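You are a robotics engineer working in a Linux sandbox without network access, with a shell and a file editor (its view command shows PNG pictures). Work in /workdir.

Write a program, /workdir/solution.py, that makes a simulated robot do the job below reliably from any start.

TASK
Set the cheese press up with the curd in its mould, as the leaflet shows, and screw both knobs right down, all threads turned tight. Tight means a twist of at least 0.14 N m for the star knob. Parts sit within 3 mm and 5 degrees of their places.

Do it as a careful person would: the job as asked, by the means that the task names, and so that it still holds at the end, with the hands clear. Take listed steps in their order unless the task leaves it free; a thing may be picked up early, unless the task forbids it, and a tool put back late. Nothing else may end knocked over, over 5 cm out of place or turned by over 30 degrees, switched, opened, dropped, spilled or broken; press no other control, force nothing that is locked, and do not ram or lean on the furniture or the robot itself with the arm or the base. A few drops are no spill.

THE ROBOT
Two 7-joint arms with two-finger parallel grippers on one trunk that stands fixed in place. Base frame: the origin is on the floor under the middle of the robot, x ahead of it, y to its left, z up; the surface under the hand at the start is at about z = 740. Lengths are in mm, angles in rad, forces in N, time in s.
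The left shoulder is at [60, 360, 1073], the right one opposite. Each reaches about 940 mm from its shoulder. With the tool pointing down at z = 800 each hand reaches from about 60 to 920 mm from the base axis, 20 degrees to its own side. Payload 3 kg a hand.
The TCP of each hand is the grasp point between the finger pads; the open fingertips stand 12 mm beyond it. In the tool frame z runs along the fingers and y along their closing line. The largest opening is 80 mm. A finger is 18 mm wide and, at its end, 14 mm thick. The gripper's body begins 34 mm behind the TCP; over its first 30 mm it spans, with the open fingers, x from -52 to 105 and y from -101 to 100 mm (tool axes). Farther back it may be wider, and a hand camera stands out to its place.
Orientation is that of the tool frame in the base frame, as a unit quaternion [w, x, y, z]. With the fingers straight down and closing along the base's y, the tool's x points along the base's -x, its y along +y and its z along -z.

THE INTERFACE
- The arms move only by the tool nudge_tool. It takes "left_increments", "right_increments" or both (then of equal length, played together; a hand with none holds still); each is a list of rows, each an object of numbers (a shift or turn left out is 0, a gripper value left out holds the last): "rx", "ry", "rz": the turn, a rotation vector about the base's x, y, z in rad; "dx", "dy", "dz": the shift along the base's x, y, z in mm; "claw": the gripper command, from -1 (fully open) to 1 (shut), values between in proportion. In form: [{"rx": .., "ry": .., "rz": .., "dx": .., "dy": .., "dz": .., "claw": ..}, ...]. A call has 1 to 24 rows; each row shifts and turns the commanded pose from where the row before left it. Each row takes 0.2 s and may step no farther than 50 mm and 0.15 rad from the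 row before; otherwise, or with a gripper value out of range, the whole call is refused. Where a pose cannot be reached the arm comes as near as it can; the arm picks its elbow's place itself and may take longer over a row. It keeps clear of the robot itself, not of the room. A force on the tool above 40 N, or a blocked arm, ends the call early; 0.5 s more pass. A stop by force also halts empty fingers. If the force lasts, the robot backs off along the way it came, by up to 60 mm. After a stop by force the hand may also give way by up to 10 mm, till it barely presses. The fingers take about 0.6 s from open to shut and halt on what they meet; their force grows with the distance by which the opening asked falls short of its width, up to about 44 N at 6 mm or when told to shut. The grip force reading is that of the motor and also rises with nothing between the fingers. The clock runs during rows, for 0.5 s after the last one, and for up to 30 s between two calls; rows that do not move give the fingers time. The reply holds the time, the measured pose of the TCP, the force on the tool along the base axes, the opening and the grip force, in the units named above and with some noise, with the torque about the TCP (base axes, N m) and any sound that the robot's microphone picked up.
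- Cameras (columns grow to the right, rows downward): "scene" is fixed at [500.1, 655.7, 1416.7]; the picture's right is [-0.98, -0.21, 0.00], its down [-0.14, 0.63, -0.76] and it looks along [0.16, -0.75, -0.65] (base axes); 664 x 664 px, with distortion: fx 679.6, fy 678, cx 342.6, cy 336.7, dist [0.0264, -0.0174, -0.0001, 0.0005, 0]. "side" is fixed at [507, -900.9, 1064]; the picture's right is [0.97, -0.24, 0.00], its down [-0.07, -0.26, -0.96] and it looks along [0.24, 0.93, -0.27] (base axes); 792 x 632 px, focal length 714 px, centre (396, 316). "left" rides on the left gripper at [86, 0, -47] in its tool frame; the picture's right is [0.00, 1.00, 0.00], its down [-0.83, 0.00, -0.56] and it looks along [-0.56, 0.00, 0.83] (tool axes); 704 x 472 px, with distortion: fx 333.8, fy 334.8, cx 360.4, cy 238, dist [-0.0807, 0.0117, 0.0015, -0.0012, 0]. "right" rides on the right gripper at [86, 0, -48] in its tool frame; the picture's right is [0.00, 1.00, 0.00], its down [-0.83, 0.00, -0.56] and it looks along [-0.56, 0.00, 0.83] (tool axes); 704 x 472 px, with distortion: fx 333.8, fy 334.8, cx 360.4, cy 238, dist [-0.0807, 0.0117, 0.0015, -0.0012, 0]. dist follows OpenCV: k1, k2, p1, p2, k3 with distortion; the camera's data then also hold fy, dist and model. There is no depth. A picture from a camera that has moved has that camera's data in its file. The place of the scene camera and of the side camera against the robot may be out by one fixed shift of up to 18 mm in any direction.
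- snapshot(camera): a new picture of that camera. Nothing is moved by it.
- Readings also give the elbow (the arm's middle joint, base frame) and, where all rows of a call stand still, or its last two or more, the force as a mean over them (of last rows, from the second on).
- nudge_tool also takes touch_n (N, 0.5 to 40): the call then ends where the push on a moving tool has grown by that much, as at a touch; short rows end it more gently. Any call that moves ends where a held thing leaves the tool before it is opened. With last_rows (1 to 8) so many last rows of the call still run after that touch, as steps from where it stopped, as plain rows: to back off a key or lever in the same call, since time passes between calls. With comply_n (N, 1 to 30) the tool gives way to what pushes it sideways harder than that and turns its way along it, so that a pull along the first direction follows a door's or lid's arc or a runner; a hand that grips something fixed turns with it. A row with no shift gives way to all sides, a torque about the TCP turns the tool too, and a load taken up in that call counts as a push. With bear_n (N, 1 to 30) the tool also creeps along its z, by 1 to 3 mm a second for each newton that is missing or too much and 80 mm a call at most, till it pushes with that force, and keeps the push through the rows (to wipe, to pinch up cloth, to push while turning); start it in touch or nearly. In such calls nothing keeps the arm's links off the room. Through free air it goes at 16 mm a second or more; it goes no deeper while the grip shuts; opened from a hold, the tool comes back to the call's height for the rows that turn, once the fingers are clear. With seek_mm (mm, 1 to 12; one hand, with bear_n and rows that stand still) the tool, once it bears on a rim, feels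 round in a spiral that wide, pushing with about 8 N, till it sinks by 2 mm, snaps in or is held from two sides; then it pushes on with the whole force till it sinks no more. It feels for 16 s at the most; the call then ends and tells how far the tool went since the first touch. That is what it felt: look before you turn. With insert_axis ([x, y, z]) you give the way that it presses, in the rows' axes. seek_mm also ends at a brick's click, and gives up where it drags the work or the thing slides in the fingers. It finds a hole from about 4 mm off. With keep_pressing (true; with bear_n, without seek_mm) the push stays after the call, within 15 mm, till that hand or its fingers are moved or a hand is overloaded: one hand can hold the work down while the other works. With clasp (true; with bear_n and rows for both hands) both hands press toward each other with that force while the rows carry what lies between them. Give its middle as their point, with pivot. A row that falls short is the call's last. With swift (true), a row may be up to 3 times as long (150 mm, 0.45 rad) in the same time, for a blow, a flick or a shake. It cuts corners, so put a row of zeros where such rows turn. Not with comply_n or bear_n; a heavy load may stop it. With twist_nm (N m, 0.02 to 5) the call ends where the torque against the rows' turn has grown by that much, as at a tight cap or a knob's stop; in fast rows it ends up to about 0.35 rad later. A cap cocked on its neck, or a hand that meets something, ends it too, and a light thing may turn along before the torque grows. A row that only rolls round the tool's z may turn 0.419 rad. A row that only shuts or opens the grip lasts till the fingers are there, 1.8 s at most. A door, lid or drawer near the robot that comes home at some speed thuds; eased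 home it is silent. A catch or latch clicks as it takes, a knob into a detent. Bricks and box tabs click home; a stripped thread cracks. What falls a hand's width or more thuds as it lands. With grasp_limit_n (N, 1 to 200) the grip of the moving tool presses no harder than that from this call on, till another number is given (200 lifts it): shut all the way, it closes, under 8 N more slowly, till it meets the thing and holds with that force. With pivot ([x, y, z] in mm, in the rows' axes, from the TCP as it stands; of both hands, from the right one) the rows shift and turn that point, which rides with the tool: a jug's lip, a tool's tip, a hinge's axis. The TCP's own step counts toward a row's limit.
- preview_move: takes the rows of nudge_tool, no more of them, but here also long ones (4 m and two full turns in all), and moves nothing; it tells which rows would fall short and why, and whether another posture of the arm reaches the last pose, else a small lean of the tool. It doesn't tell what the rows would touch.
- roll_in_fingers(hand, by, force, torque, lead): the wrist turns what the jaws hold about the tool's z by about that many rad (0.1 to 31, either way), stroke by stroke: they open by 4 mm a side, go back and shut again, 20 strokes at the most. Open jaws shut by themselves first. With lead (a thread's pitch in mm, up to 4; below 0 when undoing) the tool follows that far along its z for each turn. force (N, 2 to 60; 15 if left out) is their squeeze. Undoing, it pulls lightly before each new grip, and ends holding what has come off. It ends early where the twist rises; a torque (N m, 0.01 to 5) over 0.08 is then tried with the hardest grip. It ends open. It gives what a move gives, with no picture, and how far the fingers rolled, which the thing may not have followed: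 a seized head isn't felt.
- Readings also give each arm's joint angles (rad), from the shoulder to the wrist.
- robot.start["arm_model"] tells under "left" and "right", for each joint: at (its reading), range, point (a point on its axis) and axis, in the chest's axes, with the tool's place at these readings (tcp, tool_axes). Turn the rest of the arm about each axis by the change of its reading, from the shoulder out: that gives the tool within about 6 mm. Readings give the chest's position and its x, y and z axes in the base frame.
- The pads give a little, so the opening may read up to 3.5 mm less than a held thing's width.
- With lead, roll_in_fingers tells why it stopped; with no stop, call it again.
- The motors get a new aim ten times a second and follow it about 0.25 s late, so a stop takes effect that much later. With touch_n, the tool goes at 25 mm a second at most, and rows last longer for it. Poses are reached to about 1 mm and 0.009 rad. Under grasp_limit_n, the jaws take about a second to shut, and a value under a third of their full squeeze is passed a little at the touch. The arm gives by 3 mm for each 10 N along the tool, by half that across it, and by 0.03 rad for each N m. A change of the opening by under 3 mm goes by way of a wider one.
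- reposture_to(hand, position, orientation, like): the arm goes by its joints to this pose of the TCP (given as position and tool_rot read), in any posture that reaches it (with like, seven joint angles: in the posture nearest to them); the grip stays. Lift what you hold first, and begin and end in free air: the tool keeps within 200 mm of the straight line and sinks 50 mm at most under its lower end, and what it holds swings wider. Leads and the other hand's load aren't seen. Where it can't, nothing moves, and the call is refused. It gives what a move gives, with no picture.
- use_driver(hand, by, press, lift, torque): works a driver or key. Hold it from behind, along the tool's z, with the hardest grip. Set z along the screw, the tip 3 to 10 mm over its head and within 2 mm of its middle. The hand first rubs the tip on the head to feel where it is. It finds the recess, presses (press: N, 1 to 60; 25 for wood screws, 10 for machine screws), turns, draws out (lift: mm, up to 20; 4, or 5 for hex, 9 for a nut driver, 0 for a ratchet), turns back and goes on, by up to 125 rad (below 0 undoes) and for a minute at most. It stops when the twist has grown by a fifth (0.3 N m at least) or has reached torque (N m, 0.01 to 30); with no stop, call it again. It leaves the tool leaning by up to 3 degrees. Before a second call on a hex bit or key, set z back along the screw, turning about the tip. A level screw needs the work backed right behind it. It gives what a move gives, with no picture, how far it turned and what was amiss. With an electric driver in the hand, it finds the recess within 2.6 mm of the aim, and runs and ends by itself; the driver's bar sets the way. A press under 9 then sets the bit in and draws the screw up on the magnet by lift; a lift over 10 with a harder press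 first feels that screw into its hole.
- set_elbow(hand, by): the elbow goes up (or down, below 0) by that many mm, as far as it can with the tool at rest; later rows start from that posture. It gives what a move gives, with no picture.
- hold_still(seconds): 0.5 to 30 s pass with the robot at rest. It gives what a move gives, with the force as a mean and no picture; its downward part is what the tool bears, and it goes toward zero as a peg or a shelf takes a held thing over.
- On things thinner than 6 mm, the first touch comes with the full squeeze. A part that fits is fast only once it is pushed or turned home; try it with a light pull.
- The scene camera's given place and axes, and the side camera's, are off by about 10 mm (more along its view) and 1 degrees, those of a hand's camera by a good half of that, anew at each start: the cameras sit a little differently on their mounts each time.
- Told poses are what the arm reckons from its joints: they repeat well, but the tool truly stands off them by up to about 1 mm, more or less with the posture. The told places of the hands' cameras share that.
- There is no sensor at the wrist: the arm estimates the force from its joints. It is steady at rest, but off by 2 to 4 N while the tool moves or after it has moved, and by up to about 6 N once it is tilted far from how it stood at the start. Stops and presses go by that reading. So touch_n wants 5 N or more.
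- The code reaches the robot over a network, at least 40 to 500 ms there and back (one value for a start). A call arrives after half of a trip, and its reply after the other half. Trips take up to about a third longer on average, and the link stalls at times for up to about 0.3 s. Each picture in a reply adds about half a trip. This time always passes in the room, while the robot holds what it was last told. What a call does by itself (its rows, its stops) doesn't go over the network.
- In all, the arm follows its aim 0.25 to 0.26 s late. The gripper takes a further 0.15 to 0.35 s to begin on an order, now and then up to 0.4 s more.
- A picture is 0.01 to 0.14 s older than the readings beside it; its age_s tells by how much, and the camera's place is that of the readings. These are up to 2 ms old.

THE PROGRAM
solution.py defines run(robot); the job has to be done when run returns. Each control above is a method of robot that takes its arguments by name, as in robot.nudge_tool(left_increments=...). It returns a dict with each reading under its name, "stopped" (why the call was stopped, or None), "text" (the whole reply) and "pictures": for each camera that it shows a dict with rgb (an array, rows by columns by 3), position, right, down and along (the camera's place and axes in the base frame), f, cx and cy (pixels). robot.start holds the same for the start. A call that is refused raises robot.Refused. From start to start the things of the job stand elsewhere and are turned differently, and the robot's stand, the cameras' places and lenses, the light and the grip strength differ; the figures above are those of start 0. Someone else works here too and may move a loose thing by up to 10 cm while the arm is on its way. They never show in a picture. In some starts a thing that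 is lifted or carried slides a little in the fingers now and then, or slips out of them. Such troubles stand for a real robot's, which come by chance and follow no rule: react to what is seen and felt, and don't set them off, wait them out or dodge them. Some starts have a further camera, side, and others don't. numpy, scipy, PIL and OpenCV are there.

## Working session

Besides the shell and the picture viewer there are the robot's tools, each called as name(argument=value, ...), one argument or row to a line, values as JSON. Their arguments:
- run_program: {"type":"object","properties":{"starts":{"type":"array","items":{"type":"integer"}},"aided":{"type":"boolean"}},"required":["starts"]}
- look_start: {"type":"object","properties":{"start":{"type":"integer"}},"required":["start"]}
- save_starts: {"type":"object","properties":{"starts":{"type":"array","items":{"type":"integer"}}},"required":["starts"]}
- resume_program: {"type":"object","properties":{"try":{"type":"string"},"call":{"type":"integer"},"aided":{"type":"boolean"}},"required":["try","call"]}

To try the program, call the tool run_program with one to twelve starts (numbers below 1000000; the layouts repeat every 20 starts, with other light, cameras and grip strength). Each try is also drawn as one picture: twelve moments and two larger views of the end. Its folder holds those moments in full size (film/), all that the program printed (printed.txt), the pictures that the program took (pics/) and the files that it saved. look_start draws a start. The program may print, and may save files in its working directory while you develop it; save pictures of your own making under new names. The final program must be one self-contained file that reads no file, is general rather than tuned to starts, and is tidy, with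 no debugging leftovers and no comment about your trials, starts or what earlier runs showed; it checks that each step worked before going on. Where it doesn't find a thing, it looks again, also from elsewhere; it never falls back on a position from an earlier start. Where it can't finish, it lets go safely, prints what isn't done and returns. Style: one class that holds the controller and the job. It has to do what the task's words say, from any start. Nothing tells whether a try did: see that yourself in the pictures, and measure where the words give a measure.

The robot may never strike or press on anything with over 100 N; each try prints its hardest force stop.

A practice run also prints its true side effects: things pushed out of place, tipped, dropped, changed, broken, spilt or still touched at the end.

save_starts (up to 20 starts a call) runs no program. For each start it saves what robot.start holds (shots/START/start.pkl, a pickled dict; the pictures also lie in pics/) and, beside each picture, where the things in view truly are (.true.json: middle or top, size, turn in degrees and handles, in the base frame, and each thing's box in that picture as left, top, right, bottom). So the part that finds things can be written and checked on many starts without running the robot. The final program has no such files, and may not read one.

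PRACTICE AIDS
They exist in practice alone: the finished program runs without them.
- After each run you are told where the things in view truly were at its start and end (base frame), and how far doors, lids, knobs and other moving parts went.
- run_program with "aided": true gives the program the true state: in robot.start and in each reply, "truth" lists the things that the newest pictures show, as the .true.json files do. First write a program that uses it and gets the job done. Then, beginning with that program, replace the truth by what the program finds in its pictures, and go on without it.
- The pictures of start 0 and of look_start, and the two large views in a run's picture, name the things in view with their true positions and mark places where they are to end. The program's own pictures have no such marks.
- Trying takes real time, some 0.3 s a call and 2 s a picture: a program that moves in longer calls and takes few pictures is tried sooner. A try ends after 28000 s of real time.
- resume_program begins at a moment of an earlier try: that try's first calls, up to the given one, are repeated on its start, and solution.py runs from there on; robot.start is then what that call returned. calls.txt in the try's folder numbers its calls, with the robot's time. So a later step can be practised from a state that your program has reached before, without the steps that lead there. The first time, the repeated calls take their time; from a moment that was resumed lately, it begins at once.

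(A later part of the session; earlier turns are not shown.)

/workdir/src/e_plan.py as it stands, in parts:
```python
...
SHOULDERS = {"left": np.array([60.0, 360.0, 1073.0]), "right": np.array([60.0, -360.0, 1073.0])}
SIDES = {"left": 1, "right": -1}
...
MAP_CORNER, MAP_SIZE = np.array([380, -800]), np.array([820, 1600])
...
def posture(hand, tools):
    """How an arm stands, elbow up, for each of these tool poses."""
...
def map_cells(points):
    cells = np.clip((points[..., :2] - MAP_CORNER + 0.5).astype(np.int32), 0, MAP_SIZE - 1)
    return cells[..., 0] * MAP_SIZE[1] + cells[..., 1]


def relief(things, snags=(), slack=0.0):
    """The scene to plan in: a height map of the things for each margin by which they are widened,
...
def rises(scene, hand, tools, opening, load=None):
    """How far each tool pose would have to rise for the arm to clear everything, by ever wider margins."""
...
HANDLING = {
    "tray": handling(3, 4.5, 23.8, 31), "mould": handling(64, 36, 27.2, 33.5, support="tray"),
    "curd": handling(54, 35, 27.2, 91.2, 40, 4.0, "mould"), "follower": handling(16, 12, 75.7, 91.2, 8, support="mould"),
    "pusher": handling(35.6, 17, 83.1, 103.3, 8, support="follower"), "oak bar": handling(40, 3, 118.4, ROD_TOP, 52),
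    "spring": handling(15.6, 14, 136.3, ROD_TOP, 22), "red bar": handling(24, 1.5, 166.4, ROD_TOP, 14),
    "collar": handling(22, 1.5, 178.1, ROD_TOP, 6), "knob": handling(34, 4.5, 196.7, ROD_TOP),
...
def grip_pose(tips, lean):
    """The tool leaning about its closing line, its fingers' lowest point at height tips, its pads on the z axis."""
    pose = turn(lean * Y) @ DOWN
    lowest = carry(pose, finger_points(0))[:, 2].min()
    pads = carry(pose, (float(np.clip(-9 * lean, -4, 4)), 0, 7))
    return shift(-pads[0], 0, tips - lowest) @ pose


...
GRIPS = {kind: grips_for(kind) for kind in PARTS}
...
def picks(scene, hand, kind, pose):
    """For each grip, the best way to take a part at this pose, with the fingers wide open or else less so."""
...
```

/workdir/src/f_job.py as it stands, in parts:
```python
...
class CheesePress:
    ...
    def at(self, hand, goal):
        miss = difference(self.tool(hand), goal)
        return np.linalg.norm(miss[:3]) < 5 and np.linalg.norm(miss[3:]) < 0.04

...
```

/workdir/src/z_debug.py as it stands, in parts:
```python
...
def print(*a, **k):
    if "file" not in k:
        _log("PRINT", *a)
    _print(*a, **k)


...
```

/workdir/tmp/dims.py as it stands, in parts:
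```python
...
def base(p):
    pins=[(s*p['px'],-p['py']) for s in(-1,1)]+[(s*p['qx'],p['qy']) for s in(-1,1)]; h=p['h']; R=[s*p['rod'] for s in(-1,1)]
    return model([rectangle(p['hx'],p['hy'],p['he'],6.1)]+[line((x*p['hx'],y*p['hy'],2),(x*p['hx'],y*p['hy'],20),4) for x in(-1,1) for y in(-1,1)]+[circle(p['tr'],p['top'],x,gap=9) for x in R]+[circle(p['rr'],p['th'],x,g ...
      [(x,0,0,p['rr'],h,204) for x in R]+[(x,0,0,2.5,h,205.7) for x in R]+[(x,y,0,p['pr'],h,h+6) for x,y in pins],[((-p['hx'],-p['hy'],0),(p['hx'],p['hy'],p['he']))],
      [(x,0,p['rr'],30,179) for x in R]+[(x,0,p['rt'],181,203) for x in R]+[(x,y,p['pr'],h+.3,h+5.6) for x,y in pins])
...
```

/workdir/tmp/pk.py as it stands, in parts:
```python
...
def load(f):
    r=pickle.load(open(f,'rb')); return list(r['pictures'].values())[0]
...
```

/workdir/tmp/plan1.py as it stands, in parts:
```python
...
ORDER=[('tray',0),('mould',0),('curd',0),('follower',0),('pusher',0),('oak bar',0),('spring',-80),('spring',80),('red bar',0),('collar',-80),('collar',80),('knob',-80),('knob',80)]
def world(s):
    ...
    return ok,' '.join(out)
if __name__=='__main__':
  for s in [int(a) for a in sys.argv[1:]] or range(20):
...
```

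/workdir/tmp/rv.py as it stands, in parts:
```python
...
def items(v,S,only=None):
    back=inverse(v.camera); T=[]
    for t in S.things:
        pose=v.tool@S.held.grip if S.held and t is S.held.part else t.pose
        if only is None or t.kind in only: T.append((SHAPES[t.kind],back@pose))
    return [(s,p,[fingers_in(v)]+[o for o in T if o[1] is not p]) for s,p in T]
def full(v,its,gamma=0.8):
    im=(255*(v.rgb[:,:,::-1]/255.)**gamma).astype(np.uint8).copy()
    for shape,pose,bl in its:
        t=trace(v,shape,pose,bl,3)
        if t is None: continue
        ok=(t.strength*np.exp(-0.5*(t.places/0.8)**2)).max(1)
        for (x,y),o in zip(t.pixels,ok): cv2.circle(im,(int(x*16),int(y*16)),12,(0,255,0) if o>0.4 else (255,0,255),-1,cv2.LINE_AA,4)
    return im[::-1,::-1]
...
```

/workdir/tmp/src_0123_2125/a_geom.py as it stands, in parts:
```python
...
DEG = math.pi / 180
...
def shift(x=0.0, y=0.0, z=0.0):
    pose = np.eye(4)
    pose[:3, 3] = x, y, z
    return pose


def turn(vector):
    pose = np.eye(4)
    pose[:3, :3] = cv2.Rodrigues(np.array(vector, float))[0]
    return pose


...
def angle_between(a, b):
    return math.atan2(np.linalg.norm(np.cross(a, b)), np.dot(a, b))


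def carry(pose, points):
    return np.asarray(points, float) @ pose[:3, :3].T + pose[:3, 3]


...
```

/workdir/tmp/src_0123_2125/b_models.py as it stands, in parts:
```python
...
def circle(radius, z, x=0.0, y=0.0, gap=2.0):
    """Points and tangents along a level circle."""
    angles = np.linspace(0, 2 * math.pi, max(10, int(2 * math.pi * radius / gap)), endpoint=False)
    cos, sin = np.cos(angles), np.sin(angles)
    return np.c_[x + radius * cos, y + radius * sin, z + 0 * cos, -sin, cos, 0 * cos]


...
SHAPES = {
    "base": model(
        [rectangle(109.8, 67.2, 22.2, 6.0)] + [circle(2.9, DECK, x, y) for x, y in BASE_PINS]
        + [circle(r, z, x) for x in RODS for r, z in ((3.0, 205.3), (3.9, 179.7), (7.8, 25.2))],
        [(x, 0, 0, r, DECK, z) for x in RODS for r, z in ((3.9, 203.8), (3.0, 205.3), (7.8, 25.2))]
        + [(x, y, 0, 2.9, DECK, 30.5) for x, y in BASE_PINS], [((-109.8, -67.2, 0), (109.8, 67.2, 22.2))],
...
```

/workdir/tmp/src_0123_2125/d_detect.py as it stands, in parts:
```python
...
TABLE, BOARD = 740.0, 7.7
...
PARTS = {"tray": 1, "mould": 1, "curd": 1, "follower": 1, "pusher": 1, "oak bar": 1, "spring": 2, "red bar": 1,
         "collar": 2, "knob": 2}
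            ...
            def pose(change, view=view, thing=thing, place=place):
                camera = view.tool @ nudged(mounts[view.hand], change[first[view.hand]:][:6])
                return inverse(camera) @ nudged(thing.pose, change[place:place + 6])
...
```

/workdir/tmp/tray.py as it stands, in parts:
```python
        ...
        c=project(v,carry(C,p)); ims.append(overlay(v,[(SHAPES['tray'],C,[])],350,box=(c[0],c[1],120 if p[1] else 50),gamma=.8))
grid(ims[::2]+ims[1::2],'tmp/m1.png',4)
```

```bash
cd /workdir && grep -A200 "screw_down" runs/013_start43/log.txt | cut -c1-170 | grep -v "shut w 34" | tail -42; for s in 40 46 49; do echo; grep -c "stroked" runs/013_start$s/log.txt;  grep -A200 "screw_down" runs/013_start$s/log.txt | cut -c1-170 | grep "short\|!\|PRINT"; done; cat tmp/plan1.out
```

```text
[125]     stroked [2.09 0.  ] after open [769.3, -14.5, 951.0] 48.4 [-0.1, 0.4, 1.0] knob [768.9 -14.9 933.7] h-30.3 t0.0
[128]     fit_standing knob n1 0.63 [ 0.06  0.07 -0.09][ 0.1 -0.   0.3]
[130]       stroke 15 [769.0, -15.4, 951.8] F [2.4, 0.8, 2.1] T [-0.11, 0.0, -0.11] w 34.5
[131]     stroked [2.09 0.  ] after open [768.2, -14.2, 950.6] 48.7 [0.1, 0.2, 0.4] knob [769.  -14.8 933.2] h-149.9 t0.0
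[134]     fit_standing knob n1 0.64 [-0.34  0.3   0.21][ 0.1 -0.  -0.1]
[136]       stroke 15 [768.4, -15.3, 950.9] F [5.5, 2.2, 0.5] T [0.05, -0.02, -0.15] w 34.5
[137]     stroked [2.1 0. ] after open [767.7, -14.9, 950.0] 47.6 [0.3, 0.0, -0.1] knob [768.6 -14.5 933. ] h89.8 t0.0
[140]     fit_standing knob n1 0.63 [-0.88  0.06 -0.09][ 0.1 -0.  -0.2]
[143]       stroke 15 [768.0, -15.3, 950.8] F [2.2, -0.8, 2.3] T [-0.07, 0.04, -0.13] w 34.5
[144]     stroked [2.09 0.  ] after open [767.0, -14.2, 949.4] 48.4 [-0.3, 0.5, 0.2] knob [767.7 -14.4 932.5] h-30.2 t0.0
[147]     fit_standing knob n1 0.64 [-0.2   0.12  0.03][ 0.1 -0.   0.3]
[149]       stroke 15 [767.9, -15.1, 950.2] F [1.2, -3.4, 1.5] T [-0.04, 0.0, -0.22] w 34.5
[150]     stroked [2.1 0. ] after open [767.2, -14.0, 949.2] 48.4 [0.0, -0.3, -0.2] knob [767.5 -14.3 932.1] h-150.2 t0.0
[153]     fit_standing knob n1 0.64 [-0.09 -0.23  0.21][ 0.1 -0.  -0.5]
[155]       stroke 15 [768.2, -15.3, 949.6] F [-2.1, -2.5, 3.8] T [0.07, -0.09, -0.18] w 34.5
[156]     stroked [2.08 0.  ] after open [768.6, -14.3, 948.9] 48.7 [-0.2, -0.3, 0.7] knob [767.4 -14.5 931.9] h90.0 t0.0
[159]     fit_standing knob n1 0.62 [ 0.03  0.12 -0.25][ 0.1 -0.   0.1]
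[161]       stroke 15 [768.1, -15.1, 949.6] F [-4.6, -2.6, 2.7] T [0.04, -0.18, -0.14] w 34.5
[162]     stroked [2.1 0. ] after open [768.8, -13.6, 948.4] 48.7 [-0.7, 0.2, 0.9] knob [767.5 -14.4 931.2] h-30.0 t0.0
[165]     fit_standing knob n1 0.64 [-0.14  0.02  0.1 ][ 0.1 -0.   0.2]
[167]       stroke 15 [768.5, -15.6, 948.9] F [0.9, -3.9, 3.1] T [0.07, 0.14, -0.14] w 34.5
[168]     stroked [2.1 0. ] after open [768.3, -14.1, 947.4] 48.4 [0.6, -0.5, 0.8] knob [767.3 -14.4 930.9] h-150.1 t0.0
[171]     fit_standing knob n1 0.63 [ 0.06  0.16 -0.01][ 0.1 -0.  -0.3]
[173]       stroke 15 [767.8, -15.1, 949.4] F [4.3, 0.4, 1.7] T [-0.18, 0.12, -0.2] w 34.5
[174]     stroked [2.09 0.  ] after open [767.4, -13.9, 948.3] 48.4 [0.8, 0.1, 0.3] knob [767.4 -14.2 930.5] h89.6 t0.0
[177]     fit_standing knob n1 0.64 [ 0.02 -0.32  0.13][0.1 0.  0.5]
[179]       stroke 15 [767.8, -15.0, 948.2] F [1.1, 0.4, 2.8] T [-0.1, -0.06, -0.27] w 34.5
[180]     stroked [2.1 0. ] after open [767.8, -15.1, 947.0] 47.6 [0.4, 0.2, 1.2] knob [767.4 -14.6 930.2] h-30.1 t0.0
[183]     fit_standing knob n1 0.62 [-0.43  0.18 -0.16][0.1 0.  0.3]
[185]       stroke 15 [767.2, -15.2, 948.3] F [0.3, 3.2, 1.6] T [0.15, 0.07, -0.13] w 34.5
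[186]     stroked [2.1 0. ] after open [767.2, -15.8, 947.1] 48.4 [-0.5, -0.3, 1.1] knob [767.  -14.4 929.6] h-150.1 t0.0
[189]     fit_standing knob n1 0.63 [-0.9   0.45  0.17][ 0.1 -0.  -0.3]
[191]       stroke 15 [766.3, -14.3, 947.8] F [-0.1, 0.3, -0.5] T [0.03, 0.07, -0.3] w 34.5
[191]   ! nudge_tool stopped in row 9 (right hand): the torque grew by the amount asked; the commanded pose is now the measured one [] [766.3, -14.3, 947.8] F [-0.1, 0.3,
[192]     stroked [1.1 1. ] after open [766.4, -14.1, 947.7] 48.4 [0.0, 0.2, -0.5] knob [766.1 -13.9 929.6] h146.9 t0.0
[195]     fit_standing knob n1 0.65 [ 0.63  0.17 -0.11][ 0.1 -0.  28.5]
[198]       stroke 19 [766.5, -12.8, 946.7] F [-2.9, -1.4, 1.5] T [-0.11, -0.06, -0.03] w 33.6
[198]   ! nudge_tool stopped in row 3 (right hand): the torque grew by the amount asked; the commanded pose is now the measured one [] [766.5, -12.8, 946.7] F [-2.9, -1.4
[199]     stroked [0.33 1.  ] after open [766.6, -12.9, 946.8] 48.7 [-0.5, -0.9, 0.7] knob [766.7 -13.7 929.4] h156.7 t0.0
[199]   check_seated
[202]     fit_standing knob n1 0.71 [-2.76  2.34 -1.3 ][ 0.  -0.1 15.5]
[205] end t 411.4 cpu 32.598373241

20
[112]   short left [ 1.78 -0.69 -0.91][ 0.  -0.1  0.1] goal [602.52 -98.71 951.41] stretch [628.28] roll [1.05] q [0.628, 0.625, 0.093, 1.48, -0.065, 1.04, 1.087]
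[189]   short left [ 0.24  1.39 -1.44][-0.2  0.2  0.4] goal [601.46 -98.99 946.54] stretch [627.02] roll [1.05] q [0.661, 0.621, 0.049, 1.499, -0.028, 1.023, 1.07]
[200]   ! nudge_tool stopped in row 6 (left hand): the torque grew by the amount asked; the commanded pose is now the measured one [] [601.3, -99.2, 946.8] F [2.1, -1.5, 
[206]   ! nudge_tool stopped in row 3 (left hand): the torque grew by the amount asked; the commanded pose is now the measured one [] [601.4, -99.2, 945.6] F [0.1, -0.6, 

20
[89]   short right [ 0.16  1.06 -1.95][-0.4 -0.3  0.4] goal [ 765.54 -170.66  953.75] stretch [648.47] roll [-1.13] q [0.061, 0.707, 0.279, 1.365, -0.211, 1.098, -1.025]
[199]   ! nudge_tool stopped in row 6 (right hand): the torque grew by the amount asked; the commanded pose is now the measured one [] [764.9, -170.7, 946.9] F [-0.5, 0.2
[206]   ! nudge_tool stopped in row 8 (right hand): the torque grew by the amount asked; the commanded pose is now the measured one [] [765.4, -171.2, 945.7] F [-0.6, 1.1

19
[183]   ! nudge_tool stopped in row 15 (right hand): the torque grew by the amount asked; the commanded pose is now the measured one [] [718.4, -137.6, 945.7] F [0.5, 0.0
[189]   ! nudge_tool stopped in row 3 (right hand): the torque grew by the amount asked; the commanded pose is now the measured one [] [718.9, -137.7, 945.5] F [-0.3, -0.
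0 7s tra:L6@770,260>L2 mou:L6<18@730,240>L0 cur:L2 fol:L0 pus:L3<-6 oak:R7<18d52 spr:R1 spr:R1<6 red:R0 col:R1<12 col:R0 kno:R2<6(l3<-0,120) kno:R2(l3<-0,120)
1 15s tra:L5<-10 mou:L1<-6 cur:L3<-6 fol:L1<-6 pus:L1<-12 oak:R9<18d17 spr:R12<36 spr:R1 red:R1<12 col:R11<36 col:R0 kno:TOWl5[-128.   31.]-9>L0(l3<-0,120) kno:R0(l3<-0,120)
2 33s tra:L7<-10 mou:L0<-6 cur:L2<6 fol:L1<6 pus:L0<-6 oak:TOWl32[-35.  19.]-7>TOWl30[-50.   6.]0>TOWl30[-25.   3.]0>TOWl30[20. -3.]0>TOWl30[-20.   3.]0>TOWl30[20. -3.]0>LOOP spr:R1 spr:R3<12 red:R0 col:R0 col:R1<12 kno:R0(l3<-0,120) kno:R1<12(l3<-0,120)
3 9s tra:L11<20@630,-80>R4 mou:L4@630,-140>R0 cur:L6@610,-140>R2 fol:R0 pus:R0 oak:R13<-24@630,-560>R2<6d32 spr:R3<-6 spr:R1<6 red:R0 col:R1<12 col:R0 kno:R1<12(r4<-18,120) kno:R0(r3<-0,120)
4 84s tra:L10<20@750,240>L3<-10 mou:L1<-6 cur:L2 fol:L0 pus:TOWr28[ 6. 11.]5>TOWr28[  3. -13.]-5>TOWr28[ 6. 11.]5>TOWr28[-19.  -3.]2>TOWr28[  3. -12.]-5>TOWr28[20. -3.]0>LOOP oak:R2<12d24 spr:R1 spr:R1<6 red:R0<6 col:R0 col:R1<12 kno:R0(r3<-0,120) kno:R0(r3<-0,120)
5 13s tra:L2 mou:L6<-12 cur:L3<-6 fol:R1<6 pus:R0 oak:R8<12d24 spr:R1 spr:R1 red:R0 col:R0 col:R0 kno:R3<12(r3<-0,120) kno:R0(r3<-0,120)
6 36s tra:L7 mou:L10<30@570,200>R0 cur:L6@570,-60>R2 fol:R0 pus:TOWr10[-112.    7.]-44>R10<-24@790,-260>R0 oak:R7<18d52 spr:R1 spr:R1<6 red:R0 col:R0 col:R0 kno:R0<6(r3<-0,120) kno:R0(r3<-0,120)
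7 9s tra:L4 mou:L3<-6 cur:L3<-6 fol:L1<-6 pus:L1<-6 oak:R9@610,-40>L5<-6d45 spr:L1 spr:R3<18 red:R6@630,-40>L2<-12 col:R4<30 col:R2<18 kno:L0(l3<-0,120) kno:R1<18(r7<-24,120)
8 17s tra:L7<-10 mou:L0 cur:L2 fol:L1<-6 pus:L0 oak:R11<-18d49 spr:TOWl10[33. 33.]-13>R8<30 spr:R5<24 red:R1<-6 col:R0 col:R2<24 kno:R0(r3<-0,120) kno:R3<24(l3<-0,120)
9 8s tra:L12<20@690,200>L4 mou:L0 cur:L2 fol:L0 pus:L6<30@650,140>L0 oak:R7<18d33 spr:R12<42 spr:R1 red:R0 col:R0<6 col:R0<6 kno:R0(l3<-0,120) kno:R2(r3<-0,120)
10 6s tra:L9<-20@770,320>L2 mou:L4<-6 cur:L3<-6 fol:L1<-6 pus:L1<-6 oak:L5<-12d48 spr:R2<6 spr:L3<24 red:R3<-12 col:R0<6 col:R3<24 kno:R0<6(r4<-12,120) kno:R3<24(l3<-6,120)
11 20s tra:L9<20@590,0>R2 mou:L7<-18@630,-100>R1 cur:L6@570,60>R2<-6 fol:R1<-6 pus:R0<6 oak:R6<18d12 spr:TOWr7[-25.  18.]9>R4<18 spr:R2<12 red:R0 col:R7<30 col:R3<18 kno:R0(r3<-0,120) kno:R0<6(l3<-6,120)
12 6s tra:L8@790,280>L3<10 mou:L3<6 cur:L3<6 fol:L1<6 pus:R0 oak:R7<-18d52 spr:L1 spr:R4<24 red:R0 col:R0 col:R2<24 kno:R0(r3<-0,120) kno:R2<24(r8<-24,60)
13 5s tra:L6 mou:L1<-6 cur:L2<6 fol:L0<6 pus:L0<6 oak:R7<18d52 spr:L8<36 spr:R1 red:R0<6 col:R3<30 col:L0 kno:R3<24(l10<-24,60) kno:R0(r3<-0,120)
14 126s tra:L6 mou:L0 cur:L2 fol:L0 pus:L0 oak:TOWl30[-7. 16.]3>TOWl30[ -4. -19.]-2>TOWl30[-8. 16.]3>TOWl30[ -8. -16.]-3>TOWl30[-8. 16.]3>TOWl30[12. -3.]5>LOOP spr:L1 spr:R4<18 red:L0 col:TOWl28[ -6. -16.]-3>TOWl28[ 7. 16.]-3>TOWl28[-12.  -4.]-5>TOWl28[12.  9.]-5>TOWl28[-6. 17.]3>TOWl28[-12.  -2.]5>LOOP col:R1<18 kno:L0(l3<-0,120) kno:R1<18(l3<-0,120)
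15 62s tra:L5<-10 mou:L1<6 cur:L2 fol:L0<6 pus:L0 oak:R2<12d24 spr:R1 spr:TOWl29[-17.  15.]-7>TOWl29[-4. 12.]-5>TOWl29[-16.  -7.]3>TOWl29[ 10. -11.]-5>TOWl29[  9. -12.]-5>TOWr29[-14.  11.]-3>LOOP red:R1<6 col:R0 col:R1<12 kno:R2<6(r3<-0,120) kno:R2<12(l3<-0,120)
16 37s tra:TOWl7[-7. 18.]2>TOWr7[ -2. -39.]-3>TOWl7[-12.   9.]5>TOWl6[-16.   2.]7>TOWr6[27. 15.]14>TOWr6[ -4. -14.]-5>LOOP mou:L4@570,-80>R0 cur:L5<-12 fol:R0<6 pus:L2<-12 oak:R8<12d24 spr:R5<18 spr:R1<6 red:R1 col:L0 col:R0<6 kno:R0<6(l3<-0,120) kno:R3<24(r4<-12,120)
17 13s tra:L7<-10 mou:L9<30@570,160>R0 cur:L5<-6 fol:R1<-6 pus:TOWl14[-112.  -11.]44>L15<36@710,140>L0 oak:R7<18d50 spr:R1<6 spr:R1 red:R0 col:R1<-18 col:R2<24 kno:R0<6(l3<-0,120) kno:R0(r3<-0,120)
```

```bash
cd /workdir && export OMP_NUM_THREADS=1; tail -2 tmp/plan1.out; cat > tmp/top.py <<'E'
from plan1 import *
def draw(O,s,sc=0.62):
    m=relief(O); h=np.full(MAP_SIZE.prod(),TABLE,np.float32)
    for t in O:
        p=carry(t.pose,SHAPES[t.kind].skin); np.maximum.at(h,map_cells(p),p[:,2].astype(np.float32))
    h=cv2.dilate(h.reshape(MAP_SIZE),np.ones((3,3),np.uint8))
    im=cv2.applyColorMap(np.uint8(np.clip(np.sqrt(h-TABLE)*17,0,255)),cv2.COLORMAP_TURBO)
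    for t in O:
        if t.kind in PARTS: cv2.putText(im:=im,'',(0,0),0,1,0)
    im=np.ascontiguousarray(im[120:660,150:1400][::-1,::-1])
    def px(p): return int(1400-1-(p[1]+800)),int(660-1-(p[0]-380))
    for t in O:
        if t.kind in PARTS: cv2.putText(im,t.kind[:3]+'%d,%d'%tuple(t.pose[:2,3]),px(t.pose[:3,3]),0,0.6,(255,255,255),1)
    for hand in SIDES: cv2.circle(im,px(SHOULDERS[hand]),775,(200,200,200),1)
    cv2.putText(im,str(s),(10,40),0,1.4,(255,255,255),2)
    return cv2.resize(im,None,fx=sc,fy=sc,interpolation=cv2.INTER_AREA)
if __name__=='__main__':
    L=[int(a) for a in sys.argv[1:]]; ims=[draw(world(s)[0],s) for s in L]
    if len(ims)%2: ims.append(0*ims[0])
    cv2.imwrite('tmp/m1.png',np.vstack([np.hstack(ims[k:k+2]) for k in range(0,len(ims),2)]))
E
python3 tmp/top.py 2 14 19 18 4 15 16 1
```

```text
17 13s tra:L7<-10 mou:L9<30@570,160>R0 cur:L5<-6 fol:R1<-6 pus:TOWl14[-112.  -11.]44>L15<36@710,140>L0 oak:R7<18d50 spr:R1<6 spr:R1 red:R0 col:R1<-18 col:R2<24 kno:R0<6(l3<-0,120) kno:R0(r3<-0,120)
18 32s tra:TOWr5[ -7. -14.]-7>L11<-10 mou:L1 cur:L2<6 fol:R0 pus:R0 oak:DRAG[-36. 168.]n15>R4<-6d30 spr:TOWr7[ 9. 49.]22>R5<36 spr:R1 red:R0 col:R0 col:R0 kno:R0(r3<-0,120) kno:R0<6(l3<-0,120)
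```

View /workdir/tmp/m1.png

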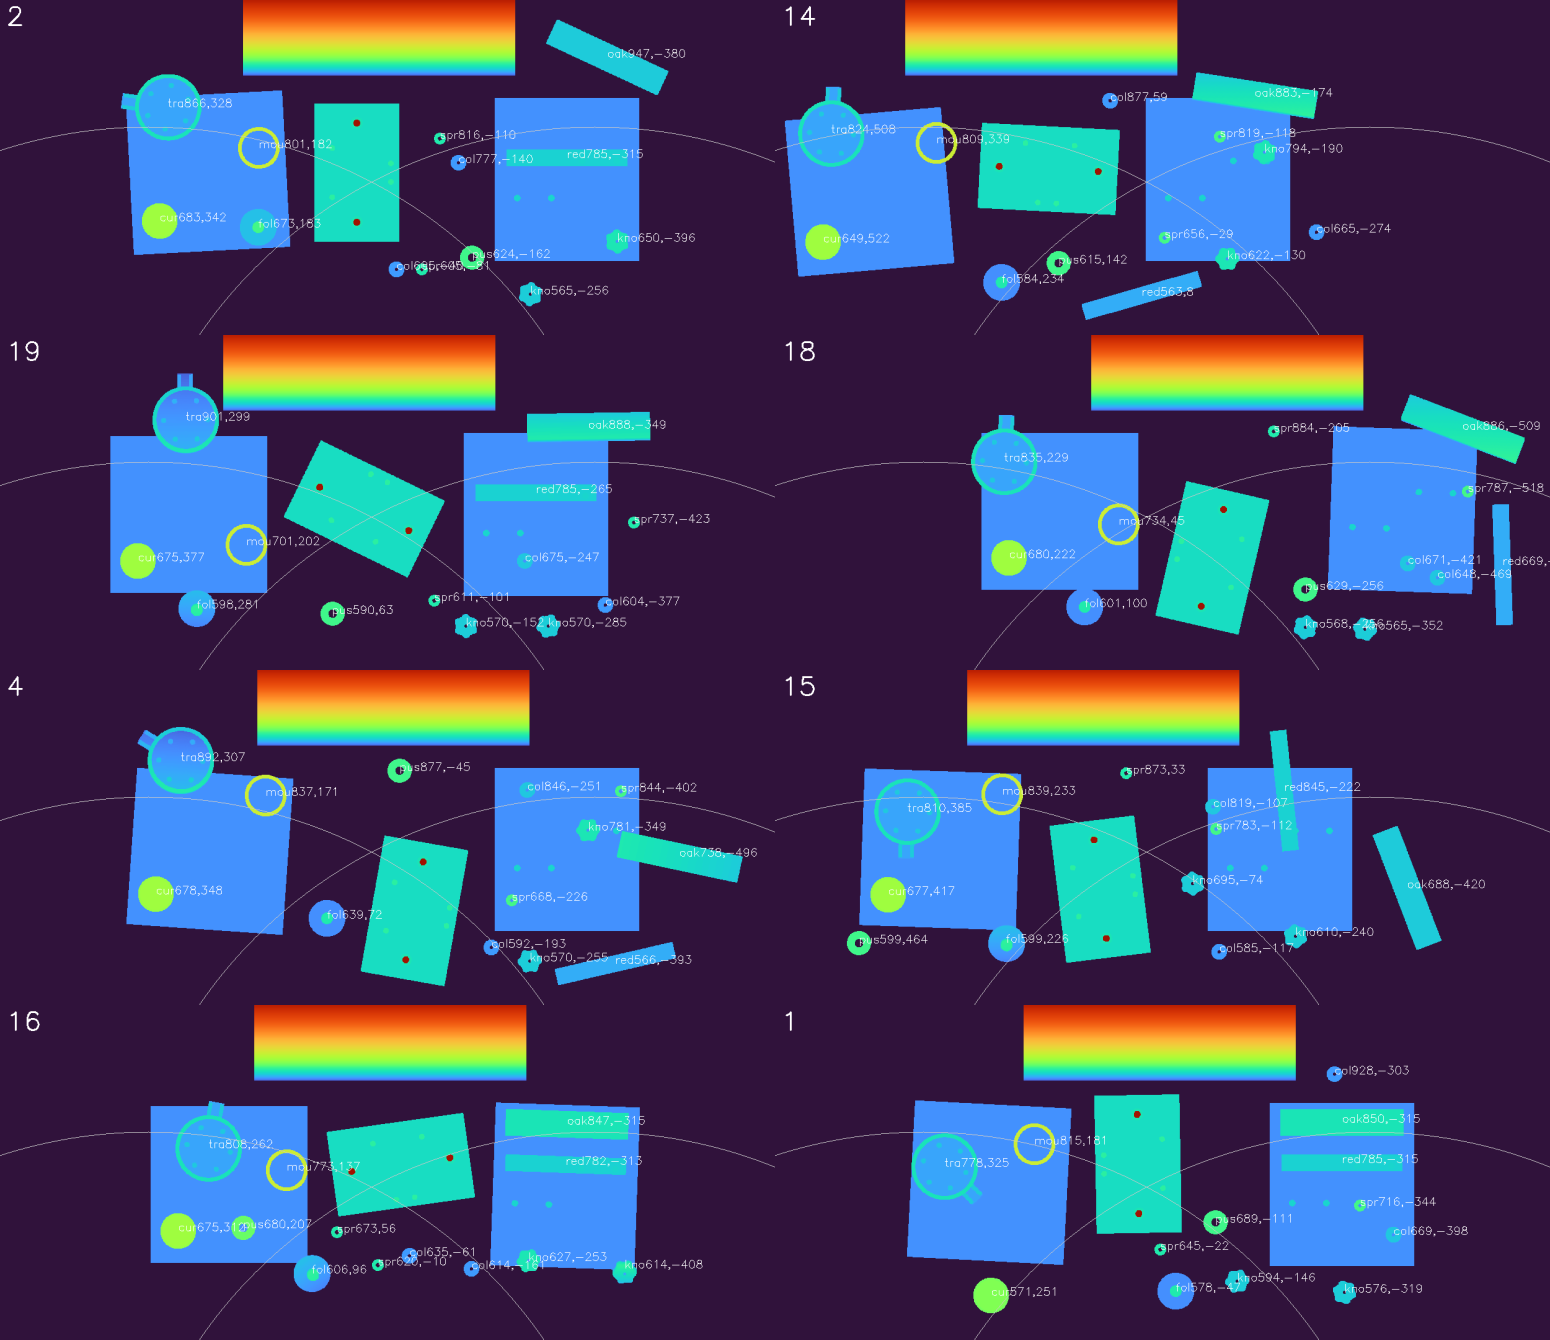

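```bash
cd /workdir && export OMP_NUM_THREADS=1; cat > tmp/d1.py <<'E'
from plan1 import *
def state(s,kind,far=True):
    O,bare=world(s); base=[t for t in O if t.kind=='base'][0]; done=[]
    for k,x in ORDER:
        if k==kind: break
        seat=base.pose@shift(x,0,HANDLING[k].seat)
        p=min([t for t in O if t.kind==k and not any(t is d for d in done)],key=lambda t:np.linalg.norm(t.pose[:2,3]-seat[:2,3])); p.pose=seat; done.append(p)
    part=max([t for t in O if t.kind==kind],key=lambda t:t.pose[0,3])
    return part,[t for t in O if t is not part],[base,*done],bare
def bestpick(part,oth):
    sc=relief([part,*oth]); out=[]
    for h in SIDES:
        p=picks(sc,h,part.kind,part.pose); k=p.costs.argmin()
        out.append(f"{h[0]}{p.costs[k]:.1f} lean{math.asin(GRIPS[part.kind].poses[k][2,0])/DEG:.0f} st{posture(h,p.tools[k][None]).stretch[0]:.0f}")
    return out
if __name__=='__main__':
  for s,k in ((4,'pusher'),(14,'collar'),(15,'spring'),(1,'collar'),(11,'collar'),(6,'pusher'),(17,'pusher'),(8,'spring'),(11,'spring'),(18,'spring'),(2,'oak bar'),(14,'oak bar'),(19,'oak bar'),(18,'oak bar')):
    part,oth,press,bare=state(s,k)
    print(s,k,part.pose[:3,3].round(),'tilt %.0f'%(angle_between(part.pose[:3,2],Z)/DEG),[round(math.hypot(*(part.pose[:2,3]-SHOULDERS[h][:2]))) for h in SIDES],bestpick(part,oth),'| no press',bestpick(part,[t for t in oth if not any(t is d for d in press)]),'| alone',bestpick(part,[]))
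  for k in GRIPS: print(k,sorted(set(np.round(np.arcsin(GRIPS[k].poses[:,2,0])/DEG).astype(int).tolist())))
  for lean in range(0,61,6):
    t=shift(700,-360,TABLE)@grip_pose(1.5,lean*DEG)@np.eye(4)
    for flip in (0,1):
        g=turn(flip*math.pi*Z)@grip_pose(1.5,(lean if flip else -lean)*DEG)
        xs=np.arange(700,1000,1.0); T=np.array([shift(x,-360,TABLE)@g for x in xs]); a=posture('right',T)
        k=np.searchsorted(a.stretch,712); k2=np.searchsorted(a.stretch,718)
        print(lean,flip,'reach',xs[k]-60,xs[k2]-60,'axis',g[:3,2].round(2),'roll %.2f flex %.2f'%(a.roll[k],a.flex[k]),'wrist z %.0f'%(a.wrist[k,2]-TABLE),'rise',rises(relief([]),'right',T[k][None],40)[0].round(1),end=' | ')
    print()
E
python3 tmp/d1.py
```

```text
4 pusher [877. -45. 740.] tilt 0 [912, 876] ['linf lean-30 st755', 'rinf lean-30 st766'] | no press ['linf lean-30 st755', 'r4.8 lean36 st708'] | alone ['linf lean-30 st755', 'r4.8 lean36 st708']
14 collar [877.  59. 740.] tilt 0 [871, 918] ['linf lean-24 st840', 'rinf lean-24 st925'] | no press ['l5.2 lean36 st711', 'rinf lean-24 st925'] | alone ['l5.2 lean36 st711', 'rinf lean-24 st925']
15 spring [873.  33. 740.] tilt 0 [876, 903] ['linf lean-30 st785', 'rinf lean-30 st753'] | no press ['l5.0 lean36 st708', 'rinf lean-30 st753'] | alone ['l5.0 lean36 st708', 'rinf lean-30 st753']
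1 collar [ 928. -303.  740.] tilt 0 [1092, 870] ['linf lean-24 st965', 'r8.4 lean36 st708'] | no press ['linf lean-24 st965', 'r8.4 lean36 st708'] | alone ['linf lean-24 st965', 'r4.8 lean36 st708']
11 collar [ 926. -346.  740.] tilt 0 [1117, 866] ['linf lean-24 st1087', 'r5.2 lean30 st710'] | no press ['linf lean-24 st1087', 'r5.2 lean30 st710'] | alone ['linf lean-24 st1087', 'r4.5 lean36 st706']
6 pusher [ 878. -136.  740.] tilt 0 [957, 848] ['linf lean-30 st920', 'rinf lean-30 st871'] | no press ['linf lean-30 st920', 'r2.0 lean30 st690'] | alone ['linf lean-30 st920', 'r2.0 lean30 st690']
17 pusher [877.  32. 740.] tilt 0 [880, 906] ['linf lean-30 st910', 'rinf lean-30 st912'] | no press ['l5.8 lean36 st712', 'rinf lean-30 st912'] | alone ['l5.8 lean36 st712', 'rinf lean-30 st912']
8 spring [865. -92. 740.] tilt 0 [923, 848] ['linf lean-30 st929', 'rinf lean-30 st781'] | no press ['linf lean-30 st929', 'r2.1 lean30 st691'] | alone ['linf lean-30 st929', 'r2.1 lean30 st691']
11 spring [ 859. -227.  740.] tilt 0 [991, 810] ['linf lean-30 st974', 'rinf lean-30 st840'] | no press ['linf lean-30 st974', 'r0.6 lean18 st677'] | alone ['linf lean-30 st974', 'r0.6 lean18 st677']
18 spring [ 884. -205.  740.] tilt 0 [999, 838] ['linf lean-30 st990', 'r7.5 lean42 st688'] | no press ['linf lean-30 st990', 'r1.7 lean30 st684'] | alone ['linf lean-30 st990', 'r1.7 lean30 st684']
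2 oak bar [ 947. -380.  740.] tilt 0 [1155, 887] ['linf lean-24 st1046', 'rinf lean-24 st881'] | no press ['linf lean-24 st1046', 'rinf lean-24 st881'] | alone ['linf lean-24 st1046', 'rinf lean-24 st881']
14 oak bar [ 883. -175.  747.] tilt 11 [982, 844] ['linf lean-24 st1008', 'rinf lean-24 st761'] | no press ['linf lean-24 st1008', 'rinf lean-24 st761'] | alone ['linf lean-24 st1008', 'rinf lean-24 st761']
19 oak bar [ 889. -350.  745.] tilt 14 [1091, 829] ['linf lean-24 st1160', 'rinf lean-24 st816'] | no press ['linf lean-24 st1160', 'rinf lean-24 st816'] | alone ['linf lean-24 st1160', 'rinf lean-24 st816']
18 oak bar [ 886. -510.  747.] tilt 8 [1200, 840] ['linf lean-24 st1085', 'rinf lean-24 st834'] | no press ['linf lean-24 st1085', 'rinf lean-24 st834'] | alone ['linf lean-24 st1085', 'rinf lean-24 st834']
tray [-20, -10, 0, 10, 20, 30]
mould [-42, -30, -24, -18, -12, -6, 0, 6, 12, 18, 24, 30, 42]
curd [-42, -36, -30, -24, -18, -12, -6, 0, 6, 12, 18, 24, 30, 36, 42]
follower [-30, -24, -18, -12, -6, 0, 6, 12, 18, 24, 30, 36, 42]
pusher [-30, -24, -18, -12, -6, 0, 6, 12, 18, 24, 30, 36, 42]
oak bar [-24, -18, -12, -6, 0, 6, 12, 18, 24, 30, 36]
spring [-30, -24, -18, -12, -6, 0, 6, 12, 18, 24, 30, 36, 42]
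red bar [-24, -18, -12, -6, 0, 6, 12, 18, 24, 30, 36]
collar [-24, -18, -12, -6, 0, 6, 12, 18, 24, 30, 36, 42]
knob [-24, -18, -12, -6, 0, 6, 12, 18, 24, 30, 36, 42]
0 0 reach 792.0 798.0 axis [ 0.  0. -1.] roll 0.00 flex 1.08 wrist z 221 rise [-0.5] | 0 1 reach 792.0 798.0 axis [-0.  0. -1.] roll -3.14 flex 1.08 wrist z 221 rise [-0.5] | 
6 0 reach 811.0 817.0 axis [ 0.1   0.   -0.99] roll 0.00 flex 0.96 wrist z 211 rise [-0.5] | 6 1 reach 811.0 817.0 axis [ 0.1  -0.   -0.99] roll -3.14 flex 0.96 wrist z 211 rise [-0.5] | 
12 0 reach 829.0 835.0 axis [ 0.21  0.   -0.98] roll 0.00 flex 0.84 wrist z 199 rise [-0.5] | 12 1 reach 829.0 835.0 axis [ 0.21 -0.   -0.98] roll -3.14 flex 0.84 wrist z 199 rise [-0.5] | 
18 0 reach 844.0 850.0 axis [ 0.31  0.   -0.95] roll 0.00 flex 0.71 wrist z 185 rise [-0.5] | 18 1 reach 844.0 850.0 axis [ 0.31 -0.   -0.95] roll -3.14 flex 0.71 wrist z 185 rise [-0.5] | 
24 0 reach 857.0 863.0 axis [ 0.41  0.   -0.91] roll 0.00 flex 0.58 wrist z 169 rise [-0.5] | 24 1 reach 857.0 863.0 axis [ 0.41 -0.   -0.91] roll -3.14 flex 0.58 wrist z 169 rise [-0.5] | 
30 0 reach 869.0 875.0 axis [ 0.5   0.   -0.87] roll 0.00 flex 0.45 wrist z 151 rise [10.4] | 30 1 reach 869.0 875.0 axis [ 0.5  -0.   -0.87] roll -3.14 flex 0.45 wrist z 151 rise [-0.5] | 
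36 0 reach 757.0 763.0 axis [ 0.59  0.   -0.81] roll -3.14 flex 0.47 wrist z 235 rise [21.8] | 36 1 reach 757.0 763.0 axis [ 0.59 -0.   -0.81] roll -0.00 flex 0.47 wrist z 235 rise [-0.5] | 
42 0 reach 780.0 786.0 axis [ 0.67  0.   -0.74] roll -3.14 flex 0.36 wrist z 228 rise [33.1] | 42 1 reach 780.0 786.0 axis [ 0.67 -0.   -0.74] roll -0.00 flex 0.36 wrist z 228 rise [-0.5] | 
48 0 reach 801.0 807.0 axis [ 0.74  0.   -0.67] roll -3.14 flex 0.24 wrist z 219 rise [44.] | 48 1 reach 801.0 807.0 axis [ 0.74 -0.   -0.67] roll -0.00 flex 0.24 wrist z 219 rise [1.8] | 
54 0 reach 883.0 889.0 axis [ 0.81  0.   -0.59] roll 0.00 flex 0.09 wrist z 65 rise [54.4] | 54 1 reach 883.0 889.0 axis [ 0.81 -0.   -0.59] roll -3.14 flex 0.09 wrist z 65 rise [8.9] | 
60 0 reach 877.0 884.0 axis [ 0.87  0.   -0.5 ] roll 0.00 flex 0.24 wrist z 41 rise [63.9] | 60 1 reach 877.0 884.0 axis [ 0.87 -0.   -0.5 ] roll -3.14 flex 0.24 wrist z 41 rise [16.5] | 
```

```bash
cd /workdir && export OMP_NUM_THREADS=1; python3 - <<'E'
import pickle,glob
f=sorted(glob.glob('shots/*/start.pkl'))[0]; s=pickle.load(open(f,'rb'))
m=s['arm_model']['right']
print({k:v for k,v in m.items() if k!='joints'} if isinstance(m,dict) else m)
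for j in m.get('joints',[]): print(j)
E
grep -h "short" runs/0{09,10,11}*/log.txt | cut -c1-200 | head -20; grep -n "base was not\|Setback" runs/011_start41/log.txt | head -20; python3 -c "
import cv2,numpy as np
ims=[cv2.imread(f'runs/{r}/bare.png')[::-1,::-1] for r in ('013_start40','013_start43','011_start47','011_start41')]
cv2.imwrite('tmp/m1.png',cv2.resize(np.vstack([np.hstack(ims[:2]),np.hstack(ims[2:])]),None,fx=.35,fy=.35))"
```

```text
{'at': [0.10105, 0.0356, 0.08709, 2.2342, -0.00401, 0.87232, 0.19007], 'range': [[-2.86234, 2.86234], [-1.72788, 1.72788], [-2.86234, 2.86234], [0.10472, 3.03687], [-2.86234, 2.86234], [-0.57596, 3.12414], [-3.64774, 2.07694]], 'point': [[60.0, -360.0, 0.0], [60.0, -360.0, 0.0], [71.2, -358.9, 315.8], [152.2, -343.4, 312.9], [493.0, -278.0, 129.0], [493.0, -278.0, 129.0], [579.4, -261.3, 21.9]], 'axis': [[0.0, 0.0, 1.0], [-0.1009, 0.9949, 0.0], [0.0355, 0.0036, 0.9994], [-0.187, 0.9824, 0.0031], [0.7517, 0.1451, -0.6434], [-0.1895, 0.9819, 0.0], [-0.0004, 0.0, -1.0]], 'slides': [False, False, False, False, False, False, False], 'tcp': [579.4, -261.3, -78.1], 'tool_axes': [[-1.0, -0.0006, 0.0004], [-0.0006, 1.0, 0.0], [-0.0004, 0.0, -1.0]]}
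[548]   short right [-10.24 174.79 142.  ][   8.5    4.2 -107.4] goal [ 610.14 -274.09  832.9 ] stretch [462.8] roll [-0.15] q [-0.705, 1.724, 1.876, 1.915, -1.58, 1.82, -3.641]
[551]   short right [-11.94 173.89 141.4 ][   8.2    3.7 -106.9] goal [ 610.14 -274.09  832.9 ] stretch [462.8] roll [-0.15] q [-0.707, 1.717, 1.873, 1.918, -1.576, 1.822, -3.648]
[556]   short right [-55.99 -66.74 -44.91][ -9.7  -8.4 -62.5] goal [ 653.99  -33.36 1019.21] stretch [654.41] roll [0.74] q [-0.707, 1.717, 1.873, 1.918, -1.574, 1.822, -3.646]
[560]   short right [-58.22  91.44 -44.91][  -5.4  -13.5 -116.6] goal [ 656.22 -191.54 1019.21] stretch [617.06] roll [-0.27] q [-0.707, 1.717, 1.873, 1.918, -1.574, 1.822, -3.646]
[563]   short right [-211.7   199.9    -8.25][ -1.   -1.9 -82.7] goal [ 809.7  -300.    982.55] stretch [700.77] roll [0.08] q [-0.707, 1.717, 1.873, 1.918, -1.574, 1.822, -3.646]
[566]   short right [-70.12 359.9  -44.91][ -8.4 -10.3 -82.4] goal [ 668.12 -460.   1019.21] stretch [616.41] roll [-0.14] q [-0.707, 1.717, 1.873, 1.918, -1.574, 1.822, -3.646]
[571]   short right [107.4 439.  -65.7][  4.1   3.6 -82.6] goal [ 490. -540. 1040.] stretch [416.27] roll [-0.4] q [-0.71, 1.719, 1.873, 1.922, -1.574, 1.822, -3.646]
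[586]   short right [-13.94 172.69 141.6 ][   8.2    3.7 -106.9] goal [ 610.14 -274.09  832.9 ] stretch [462.8] roll [-0.15] q [-0.714, 1.714, 1.871, 1.927, -1.569, 1.819, -3.644]
[589]   short right [-14.74 172.49 140.3 ][   8.2    3.7 -106.9] goal [ 610.14 -274.09  832.9 ] stretch [462.8] roll [-0.15] q [-0.716, 1.714, 1.868, 1.929, -1.569, 1.817, -3.643]
[594]   short right [-58.59 -68.04 -45.91][-10.   -8.8 -62.5] goal [ 653.99  -33.36 1019.21] stretch [654.41] roll [0.74] q [-0.714, 1.709, 1.866, 1.927, -1.571, 1.82, -3.641]
[598]   short right [-62.42  88.74 -44.61][  -5.5  -14.1 -116.6] goal [ 656.22 -191.54 1019.21] stretch [617.06] roll [-0.27] q [-0.719, 1.709, 1.868, 1.936, -1.567, 1.822, -3.639]
[601]   short right [-215.9   197.3    -7.85][ -1.2  -2.4 -82.7] goal [ 809.7  -300.    982.55] stretch [700.77] roll [0.08] q [-0.714, 1.723, 1.878, 1.936, -1.578, 1.836, -3.639]
[604]   short right [-74.32 357.3  -44.61][ -8.7 -10.8 -82.4] goal [ 668.12 -460.   1019.21] stretch [616.41] roll [-0.14] q [-0.714, 1.723, 1.876, 1.936, -1.578, 1.834, -3.639]
[609]   short right [102.8 436.1 -64.4][  3.8   3.3 -82.6] goal [ 490. -540. 1040.] stretch [416.27] roll [-0.4] q [-0.717, 1.723, 1.878, 1.939, -1.576, 1.836, -3.639]
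[624]   short right [-17.64 170.09 142.5 ][   7.9    3.2 -106.9] goal [ 610.14 -274.09  832.9 ] stretch [462.8] roll [-0.15] q [-0.721, 1.717, 1.874, 1.941, -1.573, 1.831, -3.637]
[627]   short right [-18.54 170.19 141.6 ][   7.9    3.3 -106.5] goal [ 610.14 -274.09  832.9 ] stretch [462.8] roll [-0.15] q [-0.723, 1.716, 1.873, 1.943, -1.569, 1.829, -3.646]
[632]   short right [-63.39 -69.94 -44.41][-10.1  -9.  -62. ] goal [ 653.99  -33.36 1019.21] stretch [654.41] roll [0.74] q [-0.731, 1.682, 1.852, 1.944, -1.545, 1.799, -3.643]
[636]   short right [-66.72  88.04 -44.51][  -5.5  -14.2 -116.1] goal [ 656.22 -191.54 1019.21] stretch [617.06] roll [-0.27] q [-0.724, 1.717, 1.873, 1.95, -1.569, 1.831, -3.641]
[639]   short right [-220.3   196.5    -7.35][ -1.2  -2.4 -82.2] goal [ 809.7  -300.    982.55] stretch [700.77] roll [0.08] q [-0.724, 1.716, 1.873, 1.95, -1.569, 1.831, -3.641]
[642]   short right [-78.62 356.5  -44.01][ -8.6 -10.9 -81.9] goal [ 668.12 -460.   1019.21] stretch [616.41] roll [-0.14] q [-0.724, 1.716, 1.873, 1.95, -1.569, 1.831, -3.641]
114:[174] PRINT Setback: the pusher is not where it was
173:[298] PRINT Setback: the base was not where it had been
196:[355] PRINT Setback: the base was not where it had been
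238:[422] PRINT Setback: the right hand did not get through: it fell short
248:[431] PRINT Setback: the right hand did not get through: it fell short
```

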